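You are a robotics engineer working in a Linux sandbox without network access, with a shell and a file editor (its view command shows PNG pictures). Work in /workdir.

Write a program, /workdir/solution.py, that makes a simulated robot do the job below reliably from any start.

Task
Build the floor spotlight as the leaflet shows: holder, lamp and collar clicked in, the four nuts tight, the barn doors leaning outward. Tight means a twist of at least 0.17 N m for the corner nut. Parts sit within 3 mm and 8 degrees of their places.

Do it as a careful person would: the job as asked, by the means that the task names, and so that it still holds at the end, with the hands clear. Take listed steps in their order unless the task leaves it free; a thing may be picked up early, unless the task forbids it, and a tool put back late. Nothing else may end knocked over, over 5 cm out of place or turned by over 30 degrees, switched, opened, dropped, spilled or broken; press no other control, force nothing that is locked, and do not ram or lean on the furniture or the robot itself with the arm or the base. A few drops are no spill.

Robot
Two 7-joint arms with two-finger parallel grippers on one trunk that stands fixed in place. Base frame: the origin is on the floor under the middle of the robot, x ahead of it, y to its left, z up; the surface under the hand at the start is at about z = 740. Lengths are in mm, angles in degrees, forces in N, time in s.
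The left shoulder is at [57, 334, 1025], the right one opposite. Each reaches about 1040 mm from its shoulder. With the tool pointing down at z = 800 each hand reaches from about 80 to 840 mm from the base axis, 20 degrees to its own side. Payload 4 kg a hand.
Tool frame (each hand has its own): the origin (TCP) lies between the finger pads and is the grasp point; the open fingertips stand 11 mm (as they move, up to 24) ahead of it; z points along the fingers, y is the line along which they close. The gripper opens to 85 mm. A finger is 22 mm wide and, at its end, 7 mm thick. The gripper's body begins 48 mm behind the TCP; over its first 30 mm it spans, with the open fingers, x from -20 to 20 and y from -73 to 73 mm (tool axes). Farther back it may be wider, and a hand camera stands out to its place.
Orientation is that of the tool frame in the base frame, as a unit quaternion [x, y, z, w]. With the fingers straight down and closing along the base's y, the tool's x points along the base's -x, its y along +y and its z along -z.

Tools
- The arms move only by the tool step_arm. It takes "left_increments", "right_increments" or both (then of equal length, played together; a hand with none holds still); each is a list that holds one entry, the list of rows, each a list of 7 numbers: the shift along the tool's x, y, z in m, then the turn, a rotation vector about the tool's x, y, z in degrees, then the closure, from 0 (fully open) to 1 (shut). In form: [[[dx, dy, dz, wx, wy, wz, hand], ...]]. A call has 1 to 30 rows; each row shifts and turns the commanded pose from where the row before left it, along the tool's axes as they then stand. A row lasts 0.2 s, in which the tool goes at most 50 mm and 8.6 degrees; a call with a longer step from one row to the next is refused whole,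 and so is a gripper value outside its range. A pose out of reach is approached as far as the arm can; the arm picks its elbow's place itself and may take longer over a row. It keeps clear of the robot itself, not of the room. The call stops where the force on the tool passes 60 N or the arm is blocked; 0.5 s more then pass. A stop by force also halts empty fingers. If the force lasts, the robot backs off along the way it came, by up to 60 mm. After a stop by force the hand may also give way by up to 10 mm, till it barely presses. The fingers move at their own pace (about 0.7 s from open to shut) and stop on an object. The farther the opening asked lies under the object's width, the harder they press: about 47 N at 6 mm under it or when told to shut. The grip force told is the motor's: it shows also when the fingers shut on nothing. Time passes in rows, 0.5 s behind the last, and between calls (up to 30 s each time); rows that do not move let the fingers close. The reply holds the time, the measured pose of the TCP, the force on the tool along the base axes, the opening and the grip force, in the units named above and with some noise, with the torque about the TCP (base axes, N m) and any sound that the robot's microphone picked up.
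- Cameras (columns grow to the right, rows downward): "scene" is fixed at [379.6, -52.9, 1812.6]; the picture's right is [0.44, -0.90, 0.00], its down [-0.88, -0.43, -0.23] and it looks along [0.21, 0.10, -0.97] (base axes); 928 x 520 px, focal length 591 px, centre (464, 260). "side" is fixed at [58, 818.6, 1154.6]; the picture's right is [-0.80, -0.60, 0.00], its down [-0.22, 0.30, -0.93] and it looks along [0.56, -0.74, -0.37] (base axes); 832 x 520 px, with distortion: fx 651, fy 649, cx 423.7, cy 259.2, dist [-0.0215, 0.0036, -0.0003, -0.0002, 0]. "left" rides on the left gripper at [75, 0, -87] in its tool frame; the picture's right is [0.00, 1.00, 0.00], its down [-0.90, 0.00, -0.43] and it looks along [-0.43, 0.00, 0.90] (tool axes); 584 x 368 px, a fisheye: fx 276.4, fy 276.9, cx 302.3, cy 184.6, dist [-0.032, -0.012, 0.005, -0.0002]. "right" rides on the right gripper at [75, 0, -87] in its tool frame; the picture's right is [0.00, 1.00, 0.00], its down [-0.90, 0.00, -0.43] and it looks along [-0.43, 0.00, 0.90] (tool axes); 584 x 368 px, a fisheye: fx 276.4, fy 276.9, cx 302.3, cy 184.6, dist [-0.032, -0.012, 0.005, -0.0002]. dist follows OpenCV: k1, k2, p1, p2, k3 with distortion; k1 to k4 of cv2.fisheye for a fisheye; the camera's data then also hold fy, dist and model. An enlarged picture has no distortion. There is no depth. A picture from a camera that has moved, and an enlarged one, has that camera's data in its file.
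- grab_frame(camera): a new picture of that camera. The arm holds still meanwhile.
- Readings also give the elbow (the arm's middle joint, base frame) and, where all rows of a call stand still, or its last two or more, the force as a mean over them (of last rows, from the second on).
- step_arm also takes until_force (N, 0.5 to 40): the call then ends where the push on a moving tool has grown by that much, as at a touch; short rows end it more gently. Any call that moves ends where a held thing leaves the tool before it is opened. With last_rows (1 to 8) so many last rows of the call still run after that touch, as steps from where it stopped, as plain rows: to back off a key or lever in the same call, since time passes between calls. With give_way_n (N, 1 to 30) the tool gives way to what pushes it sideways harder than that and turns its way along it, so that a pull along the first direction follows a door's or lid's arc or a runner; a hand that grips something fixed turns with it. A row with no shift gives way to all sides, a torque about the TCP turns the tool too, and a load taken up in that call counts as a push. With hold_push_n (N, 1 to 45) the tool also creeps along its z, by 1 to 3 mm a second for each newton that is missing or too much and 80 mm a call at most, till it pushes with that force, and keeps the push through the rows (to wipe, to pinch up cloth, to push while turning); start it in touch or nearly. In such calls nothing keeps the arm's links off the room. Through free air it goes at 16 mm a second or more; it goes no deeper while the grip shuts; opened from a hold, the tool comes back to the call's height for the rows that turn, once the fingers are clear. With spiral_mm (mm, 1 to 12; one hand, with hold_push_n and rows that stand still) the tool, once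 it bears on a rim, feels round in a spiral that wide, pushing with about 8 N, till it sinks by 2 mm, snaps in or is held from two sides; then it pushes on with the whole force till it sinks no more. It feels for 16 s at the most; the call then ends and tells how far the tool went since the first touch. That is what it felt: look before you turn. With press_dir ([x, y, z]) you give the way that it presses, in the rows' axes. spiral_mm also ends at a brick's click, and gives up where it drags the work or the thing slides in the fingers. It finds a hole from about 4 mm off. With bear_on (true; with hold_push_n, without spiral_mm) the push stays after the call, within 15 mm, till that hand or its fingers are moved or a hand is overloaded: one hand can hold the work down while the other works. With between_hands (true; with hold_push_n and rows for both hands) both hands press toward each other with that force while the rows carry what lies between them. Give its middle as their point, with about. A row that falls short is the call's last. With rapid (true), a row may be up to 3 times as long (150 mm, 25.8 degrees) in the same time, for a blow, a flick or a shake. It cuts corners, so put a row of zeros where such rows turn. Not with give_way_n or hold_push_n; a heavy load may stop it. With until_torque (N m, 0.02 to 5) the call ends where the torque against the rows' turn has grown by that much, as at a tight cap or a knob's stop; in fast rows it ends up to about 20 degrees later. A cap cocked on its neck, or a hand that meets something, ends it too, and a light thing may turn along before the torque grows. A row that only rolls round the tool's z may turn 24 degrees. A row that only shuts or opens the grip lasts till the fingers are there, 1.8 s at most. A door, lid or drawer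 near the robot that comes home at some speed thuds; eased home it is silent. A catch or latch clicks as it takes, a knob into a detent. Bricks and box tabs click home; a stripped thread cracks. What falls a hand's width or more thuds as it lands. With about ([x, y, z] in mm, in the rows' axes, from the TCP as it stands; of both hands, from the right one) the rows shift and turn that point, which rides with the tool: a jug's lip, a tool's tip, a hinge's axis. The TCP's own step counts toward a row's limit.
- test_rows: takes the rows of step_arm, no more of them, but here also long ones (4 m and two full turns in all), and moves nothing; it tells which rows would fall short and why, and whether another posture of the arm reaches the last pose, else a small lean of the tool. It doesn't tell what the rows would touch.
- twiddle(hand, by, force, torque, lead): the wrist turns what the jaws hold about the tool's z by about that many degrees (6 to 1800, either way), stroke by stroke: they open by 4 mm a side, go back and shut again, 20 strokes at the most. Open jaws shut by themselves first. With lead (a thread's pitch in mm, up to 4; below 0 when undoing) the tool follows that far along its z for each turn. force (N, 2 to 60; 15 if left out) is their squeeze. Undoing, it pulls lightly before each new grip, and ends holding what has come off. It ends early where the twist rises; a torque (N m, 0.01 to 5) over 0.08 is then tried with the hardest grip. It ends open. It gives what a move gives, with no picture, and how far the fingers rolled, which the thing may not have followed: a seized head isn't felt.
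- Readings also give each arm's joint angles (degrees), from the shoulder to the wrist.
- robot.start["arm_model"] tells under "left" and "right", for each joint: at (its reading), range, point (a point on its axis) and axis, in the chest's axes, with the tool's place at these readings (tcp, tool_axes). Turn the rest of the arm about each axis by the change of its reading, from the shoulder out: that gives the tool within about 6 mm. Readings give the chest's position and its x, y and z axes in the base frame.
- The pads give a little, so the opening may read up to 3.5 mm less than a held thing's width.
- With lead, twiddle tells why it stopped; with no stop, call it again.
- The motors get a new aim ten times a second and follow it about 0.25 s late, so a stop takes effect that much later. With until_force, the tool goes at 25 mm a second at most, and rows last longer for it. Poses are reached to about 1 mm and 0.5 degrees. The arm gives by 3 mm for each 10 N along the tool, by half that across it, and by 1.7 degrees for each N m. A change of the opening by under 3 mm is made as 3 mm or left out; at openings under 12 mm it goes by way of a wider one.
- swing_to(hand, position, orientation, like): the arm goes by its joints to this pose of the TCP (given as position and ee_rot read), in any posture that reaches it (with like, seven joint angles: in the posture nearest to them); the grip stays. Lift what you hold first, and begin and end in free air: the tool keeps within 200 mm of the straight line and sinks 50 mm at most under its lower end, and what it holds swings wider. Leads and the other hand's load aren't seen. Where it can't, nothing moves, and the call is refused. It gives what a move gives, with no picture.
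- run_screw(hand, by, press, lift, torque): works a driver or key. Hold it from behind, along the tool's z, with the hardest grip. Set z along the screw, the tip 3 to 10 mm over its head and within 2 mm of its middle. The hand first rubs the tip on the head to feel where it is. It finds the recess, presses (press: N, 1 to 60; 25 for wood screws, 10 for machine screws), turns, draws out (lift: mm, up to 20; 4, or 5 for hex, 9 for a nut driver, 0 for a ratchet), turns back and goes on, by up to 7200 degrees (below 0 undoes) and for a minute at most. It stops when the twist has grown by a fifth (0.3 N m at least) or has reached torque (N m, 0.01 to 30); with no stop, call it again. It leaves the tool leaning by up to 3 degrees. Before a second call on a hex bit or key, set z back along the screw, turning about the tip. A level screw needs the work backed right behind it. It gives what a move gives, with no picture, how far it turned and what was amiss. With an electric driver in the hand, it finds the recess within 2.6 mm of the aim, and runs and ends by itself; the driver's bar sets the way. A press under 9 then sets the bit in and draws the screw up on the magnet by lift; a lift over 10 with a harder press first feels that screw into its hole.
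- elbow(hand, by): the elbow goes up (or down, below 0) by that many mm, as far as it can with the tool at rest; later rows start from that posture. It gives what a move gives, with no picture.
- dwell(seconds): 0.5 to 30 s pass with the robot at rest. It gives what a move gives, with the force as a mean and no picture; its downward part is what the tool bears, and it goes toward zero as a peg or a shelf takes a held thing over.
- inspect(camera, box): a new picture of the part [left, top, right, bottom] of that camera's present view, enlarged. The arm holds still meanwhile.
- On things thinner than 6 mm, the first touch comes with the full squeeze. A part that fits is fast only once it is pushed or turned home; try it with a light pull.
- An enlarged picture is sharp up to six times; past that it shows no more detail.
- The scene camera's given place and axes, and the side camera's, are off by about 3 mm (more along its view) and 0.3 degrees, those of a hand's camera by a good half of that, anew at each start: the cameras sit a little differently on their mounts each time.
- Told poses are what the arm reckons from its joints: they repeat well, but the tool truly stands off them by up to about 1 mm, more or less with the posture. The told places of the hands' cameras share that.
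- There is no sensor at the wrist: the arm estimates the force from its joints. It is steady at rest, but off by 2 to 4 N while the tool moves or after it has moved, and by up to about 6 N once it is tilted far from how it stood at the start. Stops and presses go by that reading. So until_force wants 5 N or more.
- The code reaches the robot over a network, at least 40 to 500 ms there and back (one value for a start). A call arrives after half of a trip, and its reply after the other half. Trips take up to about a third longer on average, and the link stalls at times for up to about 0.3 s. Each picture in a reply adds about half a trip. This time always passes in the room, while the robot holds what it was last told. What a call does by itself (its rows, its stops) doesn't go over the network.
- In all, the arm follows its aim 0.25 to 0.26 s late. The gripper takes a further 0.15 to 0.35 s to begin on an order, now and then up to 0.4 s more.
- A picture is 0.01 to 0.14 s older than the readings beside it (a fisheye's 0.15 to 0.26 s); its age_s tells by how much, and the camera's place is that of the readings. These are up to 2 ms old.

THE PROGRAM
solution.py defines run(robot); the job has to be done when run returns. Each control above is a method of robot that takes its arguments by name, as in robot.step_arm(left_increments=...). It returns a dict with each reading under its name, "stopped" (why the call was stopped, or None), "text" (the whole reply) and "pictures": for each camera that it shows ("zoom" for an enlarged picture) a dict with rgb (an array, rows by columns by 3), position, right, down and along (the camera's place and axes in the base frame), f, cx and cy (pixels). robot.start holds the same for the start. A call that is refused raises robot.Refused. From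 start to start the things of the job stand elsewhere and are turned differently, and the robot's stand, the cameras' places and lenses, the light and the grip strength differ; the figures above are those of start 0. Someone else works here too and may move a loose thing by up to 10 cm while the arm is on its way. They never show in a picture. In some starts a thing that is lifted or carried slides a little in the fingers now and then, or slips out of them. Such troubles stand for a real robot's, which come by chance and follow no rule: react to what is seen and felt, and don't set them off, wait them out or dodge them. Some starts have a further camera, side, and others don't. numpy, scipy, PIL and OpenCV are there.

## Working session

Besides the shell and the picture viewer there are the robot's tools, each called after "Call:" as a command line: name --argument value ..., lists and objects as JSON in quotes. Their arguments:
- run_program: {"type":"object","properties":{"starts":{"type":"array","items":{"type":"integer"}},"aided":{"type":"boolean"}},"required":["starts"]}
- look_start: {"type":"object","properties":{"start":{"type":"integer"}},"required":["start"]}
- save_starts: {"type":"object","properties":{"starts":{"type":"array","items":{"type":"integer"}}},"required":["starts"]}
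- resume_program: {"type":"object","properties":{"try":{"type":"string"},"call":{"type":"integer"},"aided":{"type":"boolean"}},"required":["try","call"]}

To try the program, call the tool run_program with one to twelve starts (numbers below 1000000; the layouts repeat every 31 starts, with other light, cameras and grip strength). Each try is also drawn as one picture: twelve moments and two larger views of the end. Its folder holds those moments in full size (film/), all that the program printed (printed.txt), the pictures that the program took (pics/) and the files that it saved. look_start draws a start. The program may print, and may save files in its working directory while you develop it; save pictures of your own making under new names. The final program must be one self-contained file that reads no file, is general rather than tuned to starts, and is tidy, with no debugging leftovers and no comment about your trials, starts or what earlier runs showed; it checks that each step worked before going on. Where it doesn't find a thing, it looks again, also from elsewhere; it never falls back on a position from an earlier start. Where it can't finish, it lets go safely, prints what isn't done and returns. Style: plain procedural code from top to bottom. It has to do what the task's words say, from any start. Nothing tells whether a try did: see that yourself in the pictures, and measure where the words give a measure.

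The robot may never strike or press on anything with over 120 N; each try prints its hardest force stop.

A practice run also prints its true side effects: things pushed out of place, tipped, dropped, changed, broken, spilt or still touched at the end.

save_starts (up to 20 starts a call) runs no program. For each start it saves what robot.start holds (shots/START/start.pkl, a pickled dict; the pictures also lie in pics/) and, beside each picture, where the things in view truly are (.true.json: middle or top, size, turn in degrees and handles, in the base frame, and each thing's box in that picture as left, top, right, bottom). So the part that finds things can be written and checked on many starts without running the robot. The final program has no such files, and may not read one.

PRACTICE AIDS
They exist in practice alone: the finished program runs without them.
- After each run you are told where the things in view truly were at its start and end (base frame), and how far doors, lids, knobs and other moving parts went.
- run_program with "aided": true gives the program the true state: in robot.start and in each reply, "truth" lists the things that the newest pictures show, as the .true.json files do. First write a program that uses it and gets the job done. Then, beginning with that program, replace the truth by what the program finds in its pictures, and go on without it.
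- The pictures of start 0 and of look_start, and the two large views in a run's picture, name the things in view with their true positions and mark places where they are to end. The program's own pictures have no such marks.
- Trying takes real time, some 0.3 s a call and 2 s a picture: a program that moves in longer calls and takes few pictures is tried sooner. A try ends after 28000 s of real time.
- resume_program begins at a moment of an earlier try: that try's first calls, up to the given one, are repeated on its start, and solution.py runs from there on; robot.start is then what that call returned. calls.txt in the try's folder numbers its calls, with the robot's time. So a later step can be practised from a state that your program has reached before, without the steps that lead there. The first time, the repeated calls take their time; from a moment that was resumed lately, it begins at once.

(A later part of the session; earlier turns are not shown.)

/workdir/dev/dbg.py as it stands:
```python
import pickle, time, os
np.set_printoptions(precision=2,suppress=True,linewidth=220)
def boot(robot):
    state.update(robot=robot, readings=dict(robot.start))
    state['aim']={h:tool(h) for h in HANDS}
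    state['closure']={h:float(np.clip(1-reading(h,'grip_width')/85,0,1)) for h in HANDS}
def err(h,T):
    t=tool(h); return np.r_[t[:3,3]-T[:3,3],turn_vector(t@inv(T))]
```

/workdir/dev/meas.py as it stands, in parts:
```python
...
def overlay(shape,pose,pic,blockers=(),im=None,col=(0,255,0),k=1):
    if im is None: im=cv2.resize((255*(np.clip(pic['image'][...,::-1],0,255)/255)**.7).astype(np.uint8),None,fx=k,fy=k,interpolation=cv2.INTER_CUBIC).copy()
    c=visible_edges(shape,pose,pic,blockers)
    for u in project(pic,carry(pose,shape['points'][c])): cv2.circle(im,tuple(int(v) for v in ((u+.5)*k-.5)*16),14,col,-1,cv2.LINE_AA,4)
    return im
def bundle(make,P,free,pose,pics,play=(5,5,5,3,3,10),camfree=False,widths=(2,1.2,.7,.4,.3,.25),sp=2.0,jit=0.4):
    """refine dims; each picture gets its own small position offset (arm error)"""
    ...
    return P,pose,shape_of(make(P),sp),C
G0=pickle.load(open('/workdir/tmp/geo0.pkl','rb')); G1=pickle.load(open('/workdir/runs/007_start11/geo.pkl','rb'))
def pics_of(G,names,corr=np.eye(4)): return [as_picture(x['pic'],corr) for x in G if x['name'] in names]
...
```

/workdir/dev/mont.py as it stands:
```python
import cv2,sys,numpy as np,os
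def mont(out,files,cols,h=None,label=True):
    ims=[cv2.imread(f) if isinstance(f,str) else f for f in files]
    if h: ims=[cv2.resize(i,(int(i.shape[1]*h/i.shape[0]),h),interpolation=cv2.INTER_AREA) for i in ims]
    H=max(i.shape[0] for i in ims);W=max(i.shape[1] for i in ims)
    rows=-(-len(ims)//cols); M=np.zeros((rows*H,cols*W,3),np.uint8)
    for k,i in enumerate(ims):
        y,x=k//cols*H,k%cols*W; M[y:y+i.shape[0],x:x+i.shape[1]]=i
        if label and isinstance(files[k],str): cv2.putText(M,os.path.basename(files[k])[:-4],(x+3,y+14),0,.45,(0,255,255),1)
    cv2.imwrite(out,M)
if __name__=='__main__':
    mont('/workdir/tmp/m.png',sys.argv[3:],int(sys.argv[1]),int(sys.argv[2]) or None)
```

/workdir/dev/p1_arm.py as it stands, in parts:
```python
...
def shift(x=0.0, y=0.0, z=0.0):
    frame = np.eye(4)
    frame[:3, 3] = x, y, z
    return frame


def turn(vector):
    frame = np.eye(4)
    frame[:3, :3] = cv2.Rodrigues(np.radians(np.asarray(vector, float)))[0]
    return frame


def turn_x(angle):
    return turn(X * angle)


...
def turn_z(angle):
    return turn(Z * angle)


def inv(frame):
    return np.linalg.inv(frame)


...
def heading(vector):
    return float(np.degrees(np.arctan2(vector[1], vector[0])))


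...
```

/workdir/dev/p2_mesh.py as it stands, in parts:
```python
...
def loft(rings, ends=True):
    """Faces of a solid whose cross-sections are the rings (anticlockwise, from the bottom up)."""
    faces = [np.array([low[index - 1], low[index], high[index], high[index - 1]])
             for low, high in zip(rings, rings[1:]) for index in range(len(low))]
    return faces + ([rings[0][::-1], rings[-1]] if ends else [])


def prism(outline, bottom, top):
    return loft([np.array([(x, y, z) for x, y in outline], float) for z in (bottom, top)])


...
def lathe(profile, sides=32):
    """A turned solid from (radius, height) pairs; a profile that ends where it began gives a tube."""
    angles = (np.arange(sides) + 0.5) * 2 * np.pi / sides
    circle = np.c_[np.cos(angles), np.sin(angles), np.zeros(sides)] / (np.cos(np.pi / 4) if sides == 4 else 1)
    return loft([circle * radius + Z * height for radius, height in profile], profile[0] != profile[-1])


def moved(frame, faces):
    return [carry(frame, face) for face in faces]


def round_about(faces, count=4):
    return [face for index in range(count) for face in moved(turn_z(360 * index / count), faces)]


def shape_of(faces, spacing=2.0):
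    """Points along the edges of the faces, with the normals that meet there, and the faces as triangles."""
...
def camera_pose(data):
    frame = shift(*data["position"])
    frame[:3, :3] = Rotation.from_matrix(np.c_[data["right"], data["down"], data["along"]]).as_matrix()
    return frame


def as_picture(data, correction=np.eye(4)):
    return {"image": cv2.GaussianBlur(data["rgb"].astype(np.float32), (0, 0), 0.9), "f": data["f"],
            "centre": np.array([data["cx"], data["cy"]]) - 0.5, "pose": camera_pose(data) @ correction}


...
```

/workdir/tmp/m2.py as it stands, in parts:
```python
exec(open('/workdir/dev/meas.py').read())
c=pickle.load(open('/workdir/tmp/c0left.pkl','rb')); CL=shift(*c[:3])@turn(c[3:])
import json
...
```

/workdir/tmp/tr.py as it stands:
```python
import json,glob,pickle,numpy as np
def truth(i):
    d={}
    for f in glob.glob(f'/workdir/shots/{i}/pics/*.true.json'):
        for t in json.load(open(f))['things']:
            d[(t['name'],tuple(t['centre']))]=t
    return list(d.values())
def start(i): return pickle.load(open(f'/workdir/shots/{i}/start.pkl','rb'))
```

View /workdir/tmp/m.png

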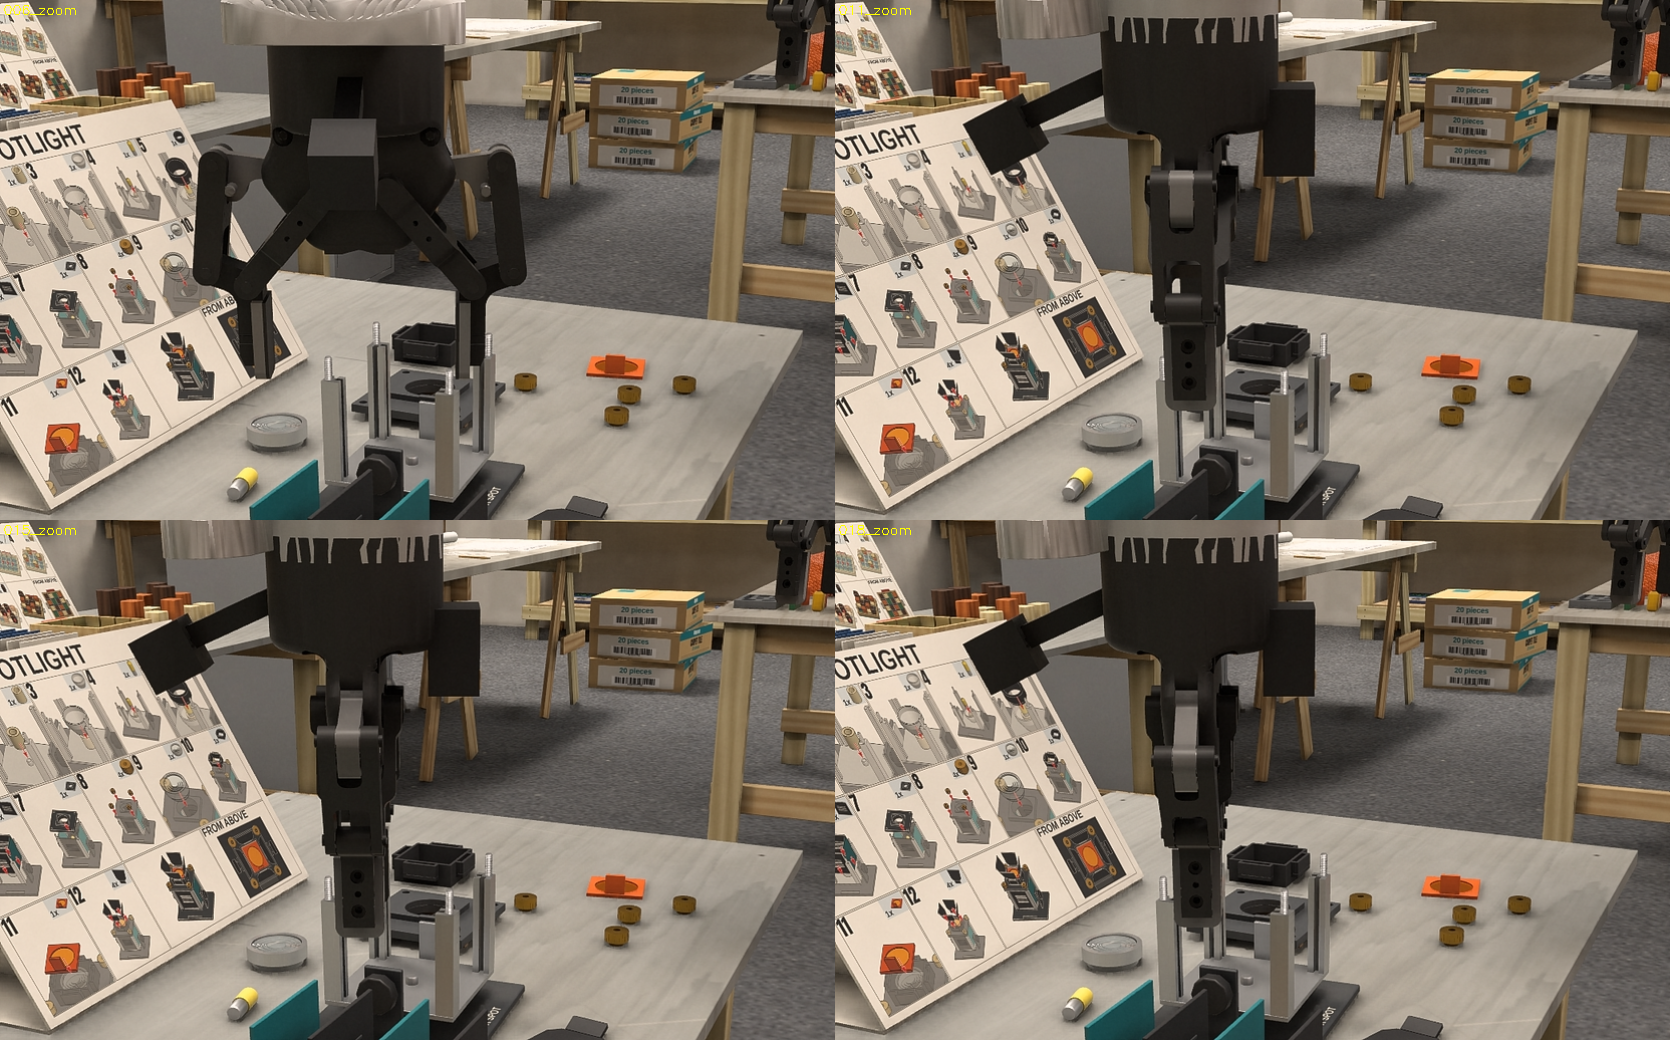

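```bash
cd /workdir
ls runs/009_start0/pics; cat runs/009_start0/calls.txt | tail -15; python3 dev/mont.py 3 520 $(ls runs/009_start0/pics/*zoom.png | tail -n +5)
```

```text
000_left.json
000_left.png
000_right.json
000_right.png
000_scene.json
000_scene.png
000_side.json
000_side.png
006_zoom.json
006_zoom.png
011_zoom.json
011_zoom.png
015_zoom.json
015_zoom.png
018_zoom.json
018_zoom.png
025_zoom.json
025_zoom.png
028_zoom.json
028_zoom.png
032_zoom.json
032_zoom.png
035_zoom.json
035_zoom.png
039_zoom.json
039_zoom.png
043_zoom.json
043_zoom.png
075_zoom.json
075_zoom.png
080_zoom.json
080_zoom.png
63 98.0 s step_arm
64 98.4 s inspect
65 100.8 s step_arm
66 104.4 s step_arm
67 106.5 s step_arm
68 111.6 s step_arm
69 112.8 s step_arm
70 118.5 s step_arm
71 120.1 s step_arm
72 121.4 s step_arm
73 122.6 s step_arm
74 123.7 s step_arm
75 124.7 s step_arm
76 126.6 s step_arm
77 127.9 s step_arm
```

View /workdir/tmp/m.png

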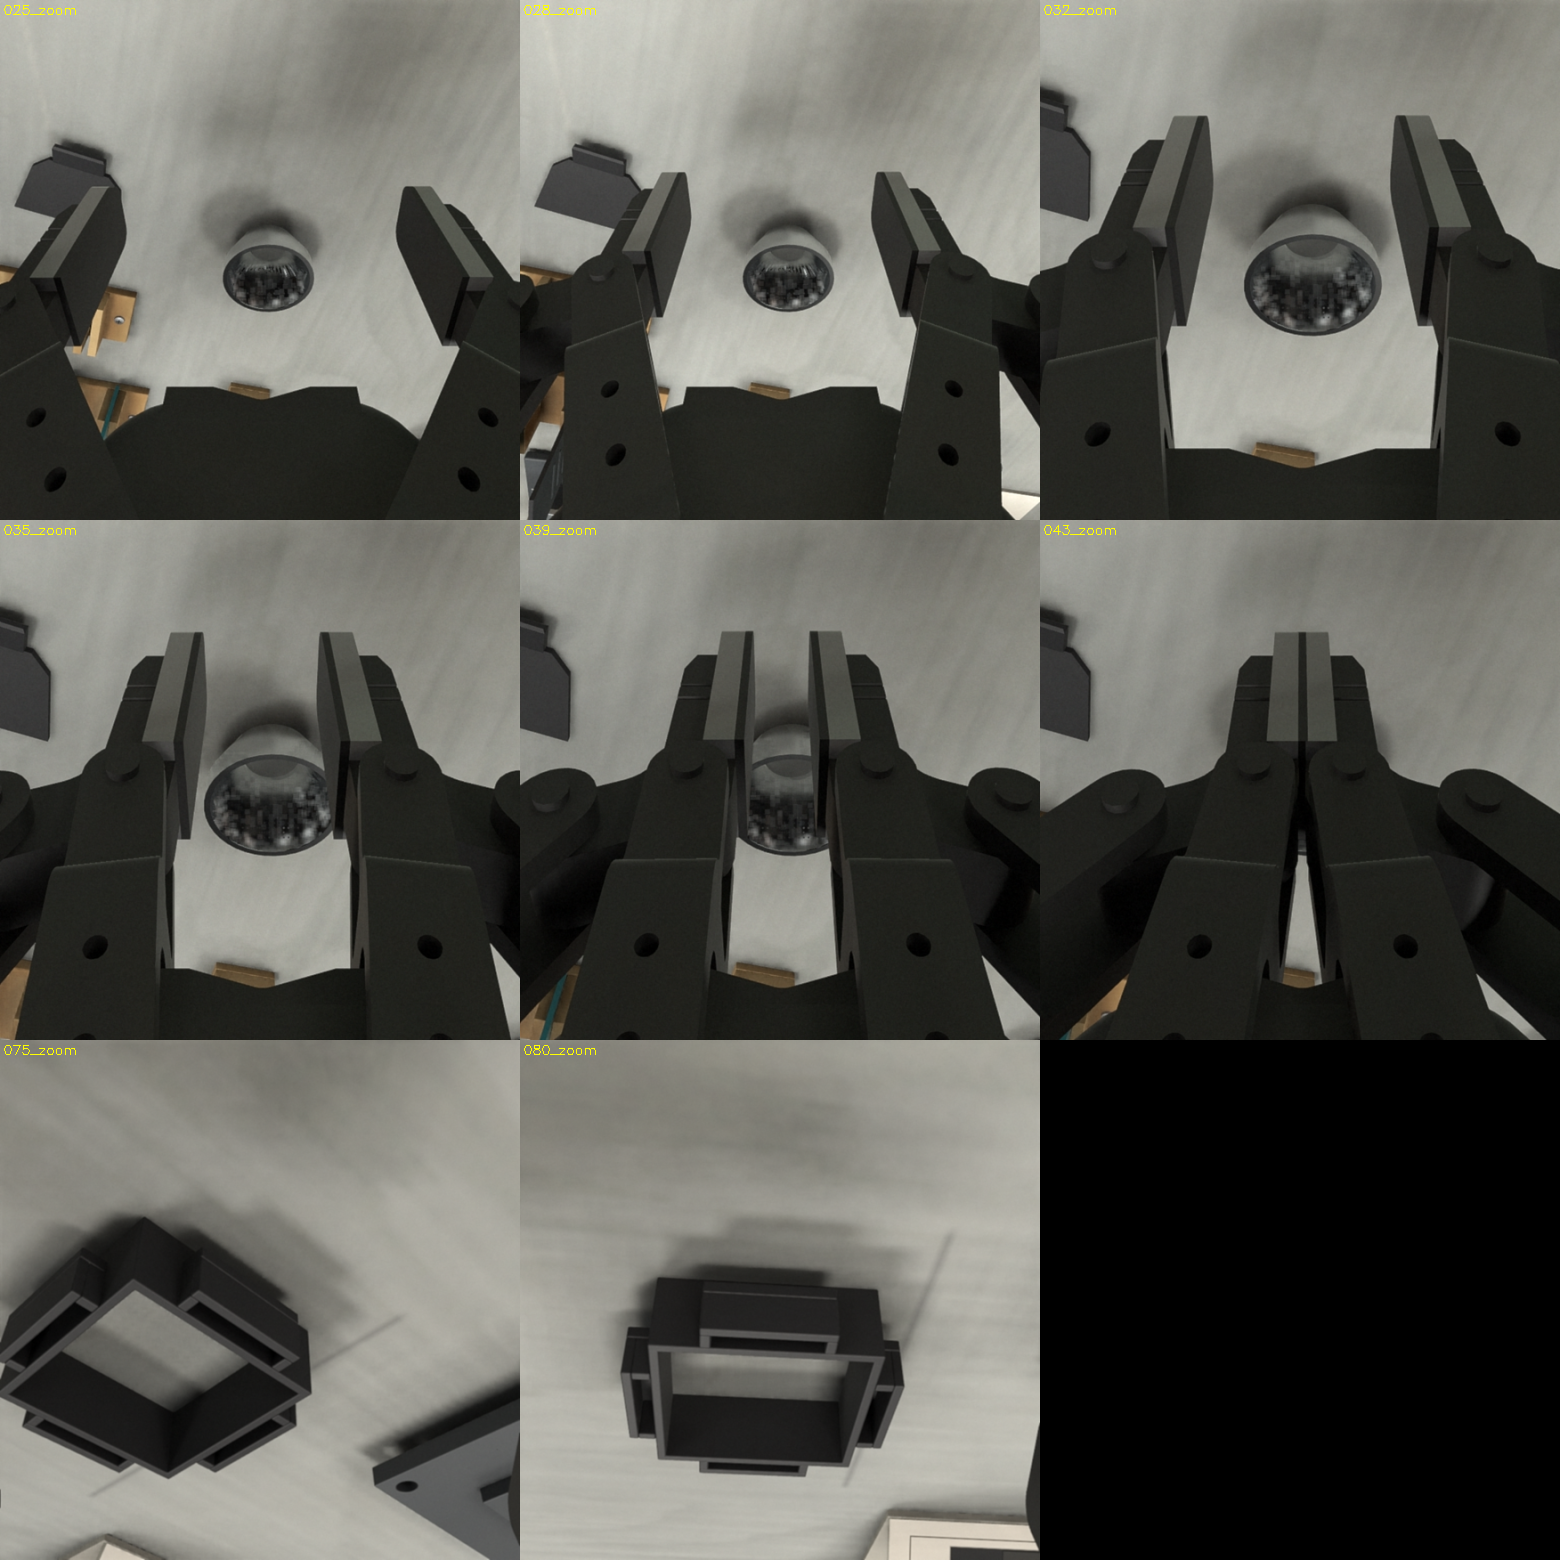

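```bash
cd /workdir && cat > tmp/m4.py <<'E'
src=open('/workdir/dev/meas.py').read()
exec(src.replace("G0=pickle.load","#"))
G=pickle.load(open('/workdir/runs/009_start0/geo.pkl','rb'))
c=pickle.load(open('/workdir/tmp/c0left.pkl','rb')); CL=shift(*c[:3])@turn(c[3:])
ims=[]
def collar(p):
    f=lathe([(p['i'],0),(p['o'],0),(p['o'],p['h']),(p['i'],p['h']),(p['i'],0)],4)
    o=p['o']
    r=lambda w,a,b,z:np.array([(-w,a,z),(w,a,z),(w,b,z),(-w,b,z)])
    pk=loft([r(p['sw'],p['s0'],p['s1'],p['pz']+2),r(p['pw'],o,p['po'],p['pz']),r(p['pw'],o,p['po'],p['ph']),r(p['sw'],p['s0'],p['s1'],p['ph']),r(p['sw'],p['s0'],p['s1'],p['pz']+2)],False)
    return f+round_about(pk)
P=dict(i=29.5,o=32.5,h=26,sw=16,s0=33,s1=37.5,pz=7,pw=19,po=40,ph=24)
pics=pics_of(G,['collar']); sh=shape_of(collar(P)); best=0
def hit(p,u,z):
    ray=p['pose'][:3,:3]@np.r_[(np.array(u)-p['centre'])/p['f'],1]; return p['pose'][:3,3]+ray*(z-p['pose'][2,3])/ray[2]
k=584/520
for u in ((137,240),(309,353),(168,437),(2,353)): print(hit(pics[0],np.array(u)*k,766))
q=[hit(pics[1],np.array(u)*k,766) for u in ((130,305),(364,316),(328,425),(138,418))]; print(q)
ce=np.mean(q,0); pose=shift(ce[0],ce[1],740)@turn_z(heading(q[1]-q[0]))
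P,pose,sh,C=bundle(collar,P,list(P),pose,pics,play=(3,3,.01,.01,.01,2),camfree=True,widths=(1.2,1,.7,.5,.4,.3,.25))
for p in pics: ims.append(overlay(sh,pose,p,k=2)[330:1100,0:950])
def fingers(p):
    w=p['w']/2; t=p['tip']; r=p['r']; a=p['a']
    out=[(-a,t-p['L']),(a,t-p['L']),(a,t-r),(a-r*.29,t-r*.29),(a-r,t),(-a+r,t),(-a+r*.29,t-r*.29),(-a,t-r)]
    f=moved(turn_x(90),prism(out,w,w+p['t1'])+prism(out,w+p['t1'],w+p['t']))
    return round_about(f,2)
for x in G:
    if x['name']=='fingers':
        p=as_picture(x['pic'],CL); print(inv(x['pose'])@camera_pose(x['pic']) if x['w']>80 else '')
        P=dict(w=max(float(x['w']),.1),tip=np.interp(x['w'],[0,10,30,45,58,72,85],[23.9,24,23.4,21.5,19.1,15.5,10.9]),r=3,a=11,L=37.5,t1=1.25,t=7.5)
        P,pose,sh,C=bundle(fingers,P,['w','tip','L','t1','t','r'],x['pose'],[p],play=(1,1,.01,.01,.01,.01),widths=(1,.7,.5,.4,.3,.25,.2,.15),jit=.01,sp=1.1)
        print(x['w'],(inv(x['pose'])@pose)[:3,3])
        if x['w'] >80 or 39<x['w']<41: ims.append(overlay(sh,pose,p,k=2)[150:920,100:1050])
mont('/workdir/tmp/m.png',ims,2,700)
E
python3 tmp/m4.py
```

```text
[ 818.45 -245.85  766.  ]
[ 802.72 -184.88  766.  ]
[ 863.78 -168.46  766.  ]
[ 879.   -229.39  766.  ]
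[array([ 817.41, -246.7 ,  766.  ]), array([ 800.66, -185.3 ,  766.  ]), array([ 861.98, -168.57,  766.  ]), array([ 878.93, -230.49,  766.  ])]
i=29.82(0.27) o=32.58(0.29) h=24.63(0.22) sw=15.69(0.15) s0=32.62(0.29) s1=38.09(0.34) pz=8.16(0.11) pw=18.53(0.17) po=40.99(0.37) ph=24.65(0.22)
  pose [ 840.66 -205.62  740.  ] [  0.    -0.   105.35] cam [ 1.73 -0.53  0.08  0.03  0.01 -0.22] [0.91 0.59 1.83 0.03 0.16 0.16] off rms [0.12 0.05 0.06] score 0.75
[[ -0.    -0.9   -0.43  73.96]
 [  1.     0.    -0.    -0.31]
 [  0.    -0.43   0.9  -86.65]
 [  0.     0.     0.     1.  ]]
w=85.27(0.22) tip=11.31(0.27) L=37.52(0.12) t1=1.52(0.03) t=6.60(0.05) r=4.57(0.15)
  pose [561.16 600.21 860.7 ] [ 90.3  155.58   0.18] cam [-0.  0.  0.  0.  0. -0.]  off rms [0. 0. 0.] score 0.72
85.2 [0.15 0.16 0.  ]

w=60.35(0.17) tip=19.42(0.32) L=37.51(0.15) t1=1.54(0.02) t=6.63(0.04) r=4.64(0.18)
  pose [561.27 600.07 860.7 ] [ 90.36 155.67   0.01] cam [-0. -0. -0.  0. -0. -0.]  off rms [0. 0. 0.] score 0.78
60.0 [-0.02  0.18  0.  ]

w=40.20(0.14) tip=22.88(0.42) L=37.50(0.22) t1=1.56(0.02) t=6.62(0.04) r=4.69(0.26)
  pose [561.09 600.18 860.7 ] [ 90.35 155.68   0.01] cam [-0.  0.  0. -0. -0. -0.]  off rms [0. 0. 0.] score 0.79
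40.0 [0.16 0.08 0.  ]

w=25.18(0.11) tip=24.29(0.56) L=37.47(0.32) t1=1.56(0.02) t=6.62(0.05) r=4.65(0.41)
  pose [561.1  600.18 860.7 ] [ 90.3  155.58   0.18] cam [-0.  0.  0. -0.  0. -0.]  off rms [0. 0. 0.] score 0.77
25.2 [0.15 0.08 0.  ]

w=12.14(0.07) tip=24.32(0.78) L=37.05(0.55) t1=1.55(0.02) t=6.63(0.05) r=4.07(0.71)
  pose [561.13 600.13 860.7 ] [ 90.3  155.58   0.18] cam [-0.  0.  0. -0.  0. -0.]  off rms [0. 0. 0.] score 0.73
12.0 [0.1  0.09 0.  ]

w=1.60(0.03) tip=20.67(1.19) L=34.20(1.00) t1=-0.00(2.00) t=4.83(0.05) r=0.57(1.36)
  pose [561.07 600.47 860.7 ] [ 90.3  155.58   0.18] cam [-0.  0.  0.  0.  0. -0.]  off rms [0. 0. 0.] score 0.36
0.0 [0.42 0.2  0.  ]
```

View /workdir/tmp/m.png

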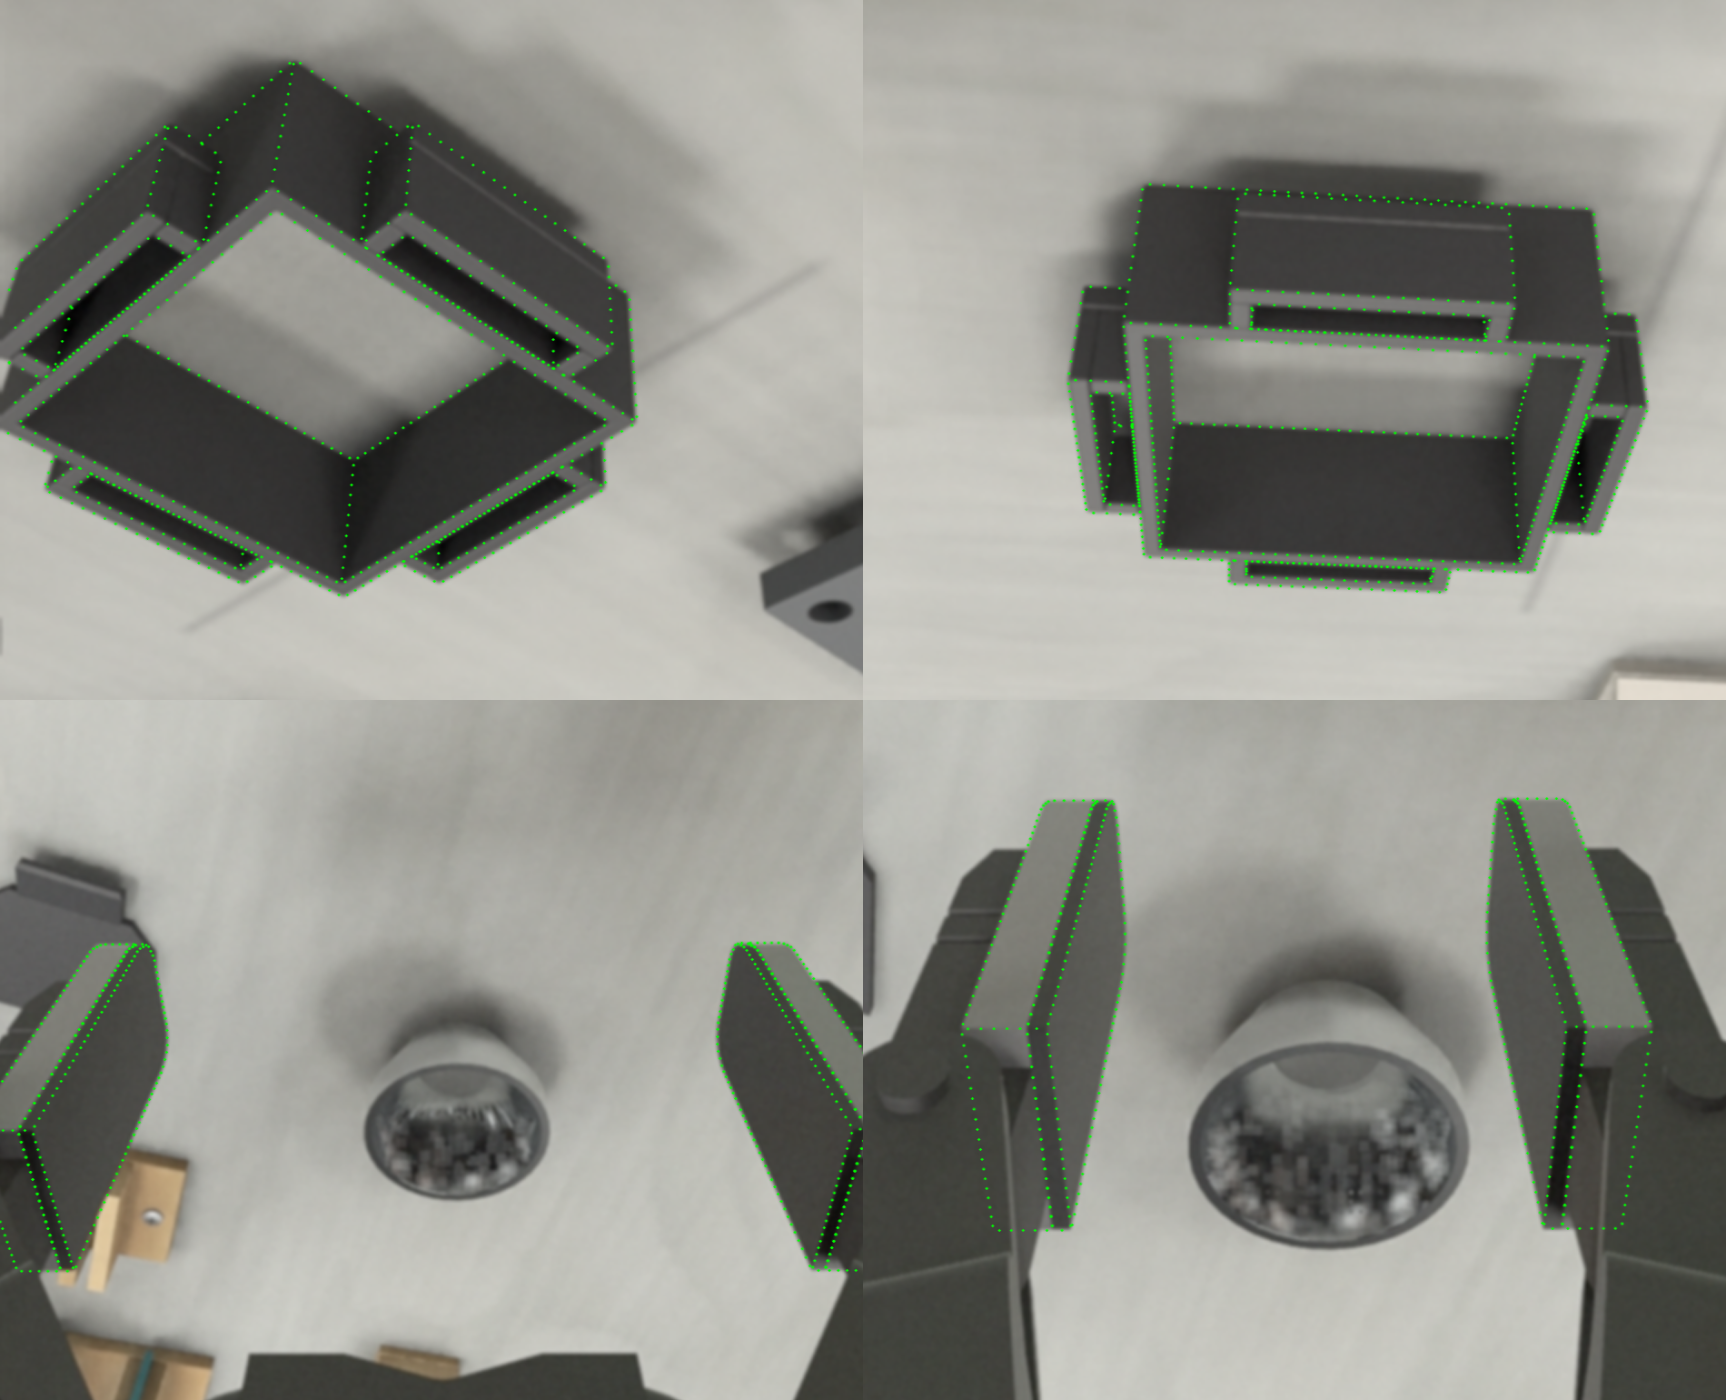

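```bash
cd /workdir
python3 - <<'E'
import sys; sys.path.insert(0,'tmp')
from tr import *
s=start(0)
for j in s['arm_model']['left']['joints'] if 'joints' in s['arm_model']['left'] else [s['arm_model']['left']]: print(j)
print(s.keys())
for i in range(31):
    s=start(i); c=s['pictures']['scene']; print(i,np.round(c['position']),round(c['f']),np.round(s['pictures']['side']['position']) if 'side' in s['pictures'] else None, s['left_position'],s['right_position'])
print(truth(2))
E
```

```text
{'at': [-35.31, 36.8, -80.98, 83.95, 36.18, 89.44, 135.91], 'range': [[-175.0, 175.0], [-126.0, 126.0], [-175.0, 175.0], [2.0, 145.0], [-175.0, 175.0], [-117.0, 117.0], [-175.0, 175.0]], 'point': [[60.0, 330.0, -128.4], [56.9, 334.4, 0.0], [156.0, 412.4, 168.5], [255.3, 481.6, 340.7], [402.1, 333.5, 342.6], [478.4, 259.9, 341.6], [478.2, 259.5, 174.2]], 'axis': [[0.0, 0.0, -1.0], [-0.5781, 0.816, 0.0], [0.4888, 0.3463, 0.8007], [0.5546, 0.5851, -0.5916], [0.7212, -0.6927, -0.009], [0.6927, 0.7212, -0.0017], [-0.0005, -0.0018, -1.0]], 'slides': [False, False, False, False, False, False, False], 'tcp': [478.1, 259.3, 32.1], 'tool_axes': [[-1.0, -0.0042, 0.0006], [-0.0042, 1.0, -0.0018], [-0.0005, -0.0018, -1.0]]}
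dict_keys(['stopped', 'text', 'time', 'left_position', 'left_ee_rot', 'left_ft_force', 'left_torque', 'left_grip_width', 'left_finger_force', 'left_joint angles', 'left_elbow', 'right_position', 'right_ee_rot', 'right_ft_force', 'right_torque', 'right_grip_width', 'right_finger_force', 'right_joint angles', 'right_elbow', 'chest position', 'chest axes', 'pictures', 'arm_model'])
0 [ 380.  -53. 1813.] 591 [  58.  819. 1155.] [478.1, 259.3, 1057.0] [431.4, -157.6, 1068.7]
1 [ 866.   35. 1892.] 628 [ 553.  875. 1338.] [449.2, 97.7, 1102.5] [526.1, -288.4, 1002.2]
2 [ 817.  259. 2217.] 714 [ 114.  988. 1157.] [489.4, 237.7, 1032.9] [519.1, -160.8, 1013.2]
3 [ 393.  168. 1874.] 622 [-500. 1264. 1118.] [336.5, 469.0, 1097.6] [372.9, 52.9, 1060.2]
4 [ 342.  -91. 1901.] 613 [-122. 1012. 1289.] [471.8, 413.3, 1005.8] [375.9, -19.8, 1096.2]
5 [ 460. -223. 1830.] 456 [ 493. -862. 1242.] [483.8, 247.3, 1037.6] [424.6, -176.8, 1071.4]
6 [ 250.  -33. 2208.] 714 [ 245.  976. 1207.] [476.4, 260.8, 1010.5] [512.2, -180.9, 1036.7]
7 [ 472. -188. 1832.] 520 [ 444. -843. 1247.] [425.3, 174.3, 1059.5] [428.0, -166.4, 1104.8]
8 [ 726. -122. 1870.] 536 [ 213.  895. 1264.] [472.2, 268.7, 1095.6] [449.7, -97.6, 1030.2]
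9 [ 811.   44. 2147.] 618 [ 449. 1059. 1268.] [468.0, 475.4, 1083.6] [377.0, 8.8, 1014.1]
10 [ 825.  161. 1916.] 614 [ 269. 1116. 1197.] [464.6, 281.3, 1034.9] [449.4, -99.4, 1060.7]
11 [ 882.  -40. 1809.] 689 [ 161.  830. 1119.] [519.8, 158.7, 1010.5] [548.8, -343.8, 1002.6]
12 [ 898.  144. 2222.] 714 [ -30. -766. 1092.] [480.4, 403.2, 1006.3] [452.3, -82.1, 1035.9]
13 [ 348.  -75. 1833.] 539 [  571. -1030.  1260.] [471.8, 468.7, 1081.4] [376.1, -1.6, 1036.5]
14 [ 866.  -74. 1853.] 562 [ 356.  980. 1121.] [443.3, 122.5, 1098.6] [422.9, -180.4, 1087.1]
15 [ 348.  103. 1908.] 679 [  87.  984. 1118.] [483.1, 249.3, 1010.8] [503.2, -205.6, 1038.8]
16 [ 494.  645. 2280.] 700 [-516.  797. 1208.] [485.3, 584.1, 1054.3] [375.7, 17.9, 1027.4]
17 [ 374. -298. 2141.] 714 [ 603. -731. 1280.] [483.1, 400.0, 1027.3] [450.5, -91.2, 1030.1]
18 [ 377. -123. 1876.] 589 [  52. -776. 1158.] [436.0, 147.0, 1082.3] [426.0, -173.4, 1081.8]
19 [ 417.   32. 1841.] 593 [ 448. -956. 1219.] [522.0, 152.1, 1001.7] [465.6, -280.7, 1016.7]
20 [ 838.  -46. 2239.] 714 [ 146.  819. 1181.] [446.5, 109.3, 1050.3] [471.9, -418.4, 1073.9]
21 [ 276. -162. 1845.] 683 [ 222. -858. 1304.] [527.4, 129.9, 1022.8] [450.2, -304.4, 1105.0]
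22 [ 351.  117. 1925.] 714 [ 670.  972. 1208.] [454.2, 71.7, 1046.7] [457.7, -292.9, 1035.7]
23 [ 658.  226. 1885.] 440 [ -60. -750. 1153.] [537.3, 81.8, 1002.0] [474.3, -266.4, 1091.2]
24 [ 517.  284. 1835.] 544 [ 458.  892. 1118.] [444.7, 117.3, 1096.2] [516.2, -352.9, 1026.9]
25 [ 941. -172. 1852.] 652 [ 202.  922. 1127.] [538.7, 73.8, 1034.3] [468.5, -275.7, 1082.8]
26 [ 885.   89. 1852.] 611 [ 107. -685. 1308.] [511.6, 298.2, 1001.8] [454.6, -72.0, 1086.2]
27 [ 650.  -11. 1842.] 449 [ 570. -699. 1211.] [451.1, 435.9, 1041.7] [375.8, 18.7, 1042.1]
28 [ 585.  -89. 1906.] 574 [  91. -820. 1201.] [432.5, 156.8, 1078.0] [431.7, -159.6, 1102.9]
29 [ 350.   39. 1864.] 658 [ 498.  845. 1093.] [444.2, 116.8, 1049.3] [418.0, -347.1, 1073.1]
30 [ 383.   47. 1911.] 682 [ 332. 1178. 1337.] [531.4, 532.4, 1012.4] [374.8, -34.2, 1042.5]
[{'name': 'spotlight chassis', 'centre': [626.0, 67.0, 806.0], 'size': [170.0, 140.0, 132.0], 'yaw': 0.0, 'tilt': 0, 'foot_top_z': [740.0, 872.0], 'box': [128, 151, 247, 285]}, {'name': 'reflector', 'centre': [739.0, 401.0, 755.0], 'size': [56.0, 56.0, 30.0], 'yaw': 107.0, 'tilt': 0, 'foot_top_z': [740.0, 770.0], 'box': [378, 246, 400, 277]}, {'name': 'spill ring', 'centre': [817.0, 491.0, 750.0], 'size': [56.0, 56.0, 20.0], 'yaw': -177.0, 'tilt': 0, 'foot_top_z': [740.0, 760.0]}, {'name': 'louvred panel', 'centre': [499.0, 295.0, 786.0], 'size': [85.0, 3.0, 79.0], 'yaw': -97.0, 'tilt': 0, 'foot_top_z': [746.0, 825.0], 'box': [314, 117, 390, 145]}, {'name': 'plain panel', 'centre': [541.0, 290.0, 786.0], 'size': [85.0, 3.0, 79.0], 'yaw': -97.0, 'tilt': 0, 'foot_top_z': [746.0, 825.0], 'box': [310, 146, 382, 178]}, {'name': 'louvred panel', 'centre': [582.0, 284.0, 786.0], 'size': [85.0, 3.0, 79.0], 'yaw': -97.0, 'tilt': 0, 'foot_top_z': [746.0, 825.0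], 'box': [306, 174, 375, 209]}, {'name': 'plain panel', 'centre': [624.0, 279.0, 786.0], 'size': [85.0, 3.0, 79.0], 'yaw': -97.0, 'tilt': 0, 'foot_top_z': [746.0, 825.0], 'box': [302, 198, 367, 236]}, {'name': 'lens mount', 'centre': [608.0, -119.0, 755.0], 'size': [112.0, 112.0, 14.0], 'yaw': -115.0, 'tilt': 0, 'foot_top_z': [748.0, 762.0], 'box': [89, 153, 139, 230]}, {'name': 'stepped lens', 'centre': [428.0, 17.0, 749.0], 'size': [54.0, 54.0, 19.0], 'yaw': -172.0, 'tilt': 0, 'foot_top_z': [740.0, 759.0], 'box': [132, 62, 172, 106]}, {'name': 'amber filter', 'centre': [419.0, -217.0, 752.0], 'size': [58.0, 58.0, 24.0], 'yaw': 166.0, 'tilt': 0, 'foot_top_z': [740.0, 764.0], 'box': [48, 77, 79, 122]}, {'name': 'barn door leaf', 'centre': [649.0, 443.0, 747.0], 'size': [68.0, 20.0, 56.0], 'yaw': 43.0, 'tilt': 109, 'foot_top_z': [724.0, 770.0], 'box': [399, 198, 440, 231]}, {'name': 'barn door leaf', 'centre': [536.0, 480.0, 742.0], 'size': [68.0, 20.0, 56.0], 'yaw': -72.0, 'tilt': 73, 'foot_top_z': [724.0, 759.0], 'box': [435, 130, 471, 173]}, {'name': 'barn door leaf', 'centre': [754.0, 246.0, 744.0], 'size': [68.0, 20.0, 56.0], 'yaw': 57.0, 'tilt': 114, 'foot_top_z': [724.0, 765.0], 'box': [284, 252, 324, 280]}, {'name': 'barn door leaf', 'centre': [581.0, 558.0, 744.0], 'size': [68.0, 20.0, 56.0], 'yaw': 166.0, 'tilt': 114, 'foot_top_z': [724.0, 765.0], 'box': [470, 161, 501, 196]}, {'name': 'lamp holder', 'centre': [648.0, 370.0, 752.0], 'size': [24.0, 24.0, 24.0], 'yaw': 0.0, 'tilt': 0, 'foot_top_z': [740.0, 764.0], 'box': [375, 207, 394, 227]}, {'name': 'lamp capsule', 'centre': [683.0, 583.0, 747.0], 'size': [15.0, 15.0, 43.0], 'yaw': 84.0, 'tilt': 90, 'foot_top_z': [739.0, 756.0], 'box': [473, 215, 486, 235]}]
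```

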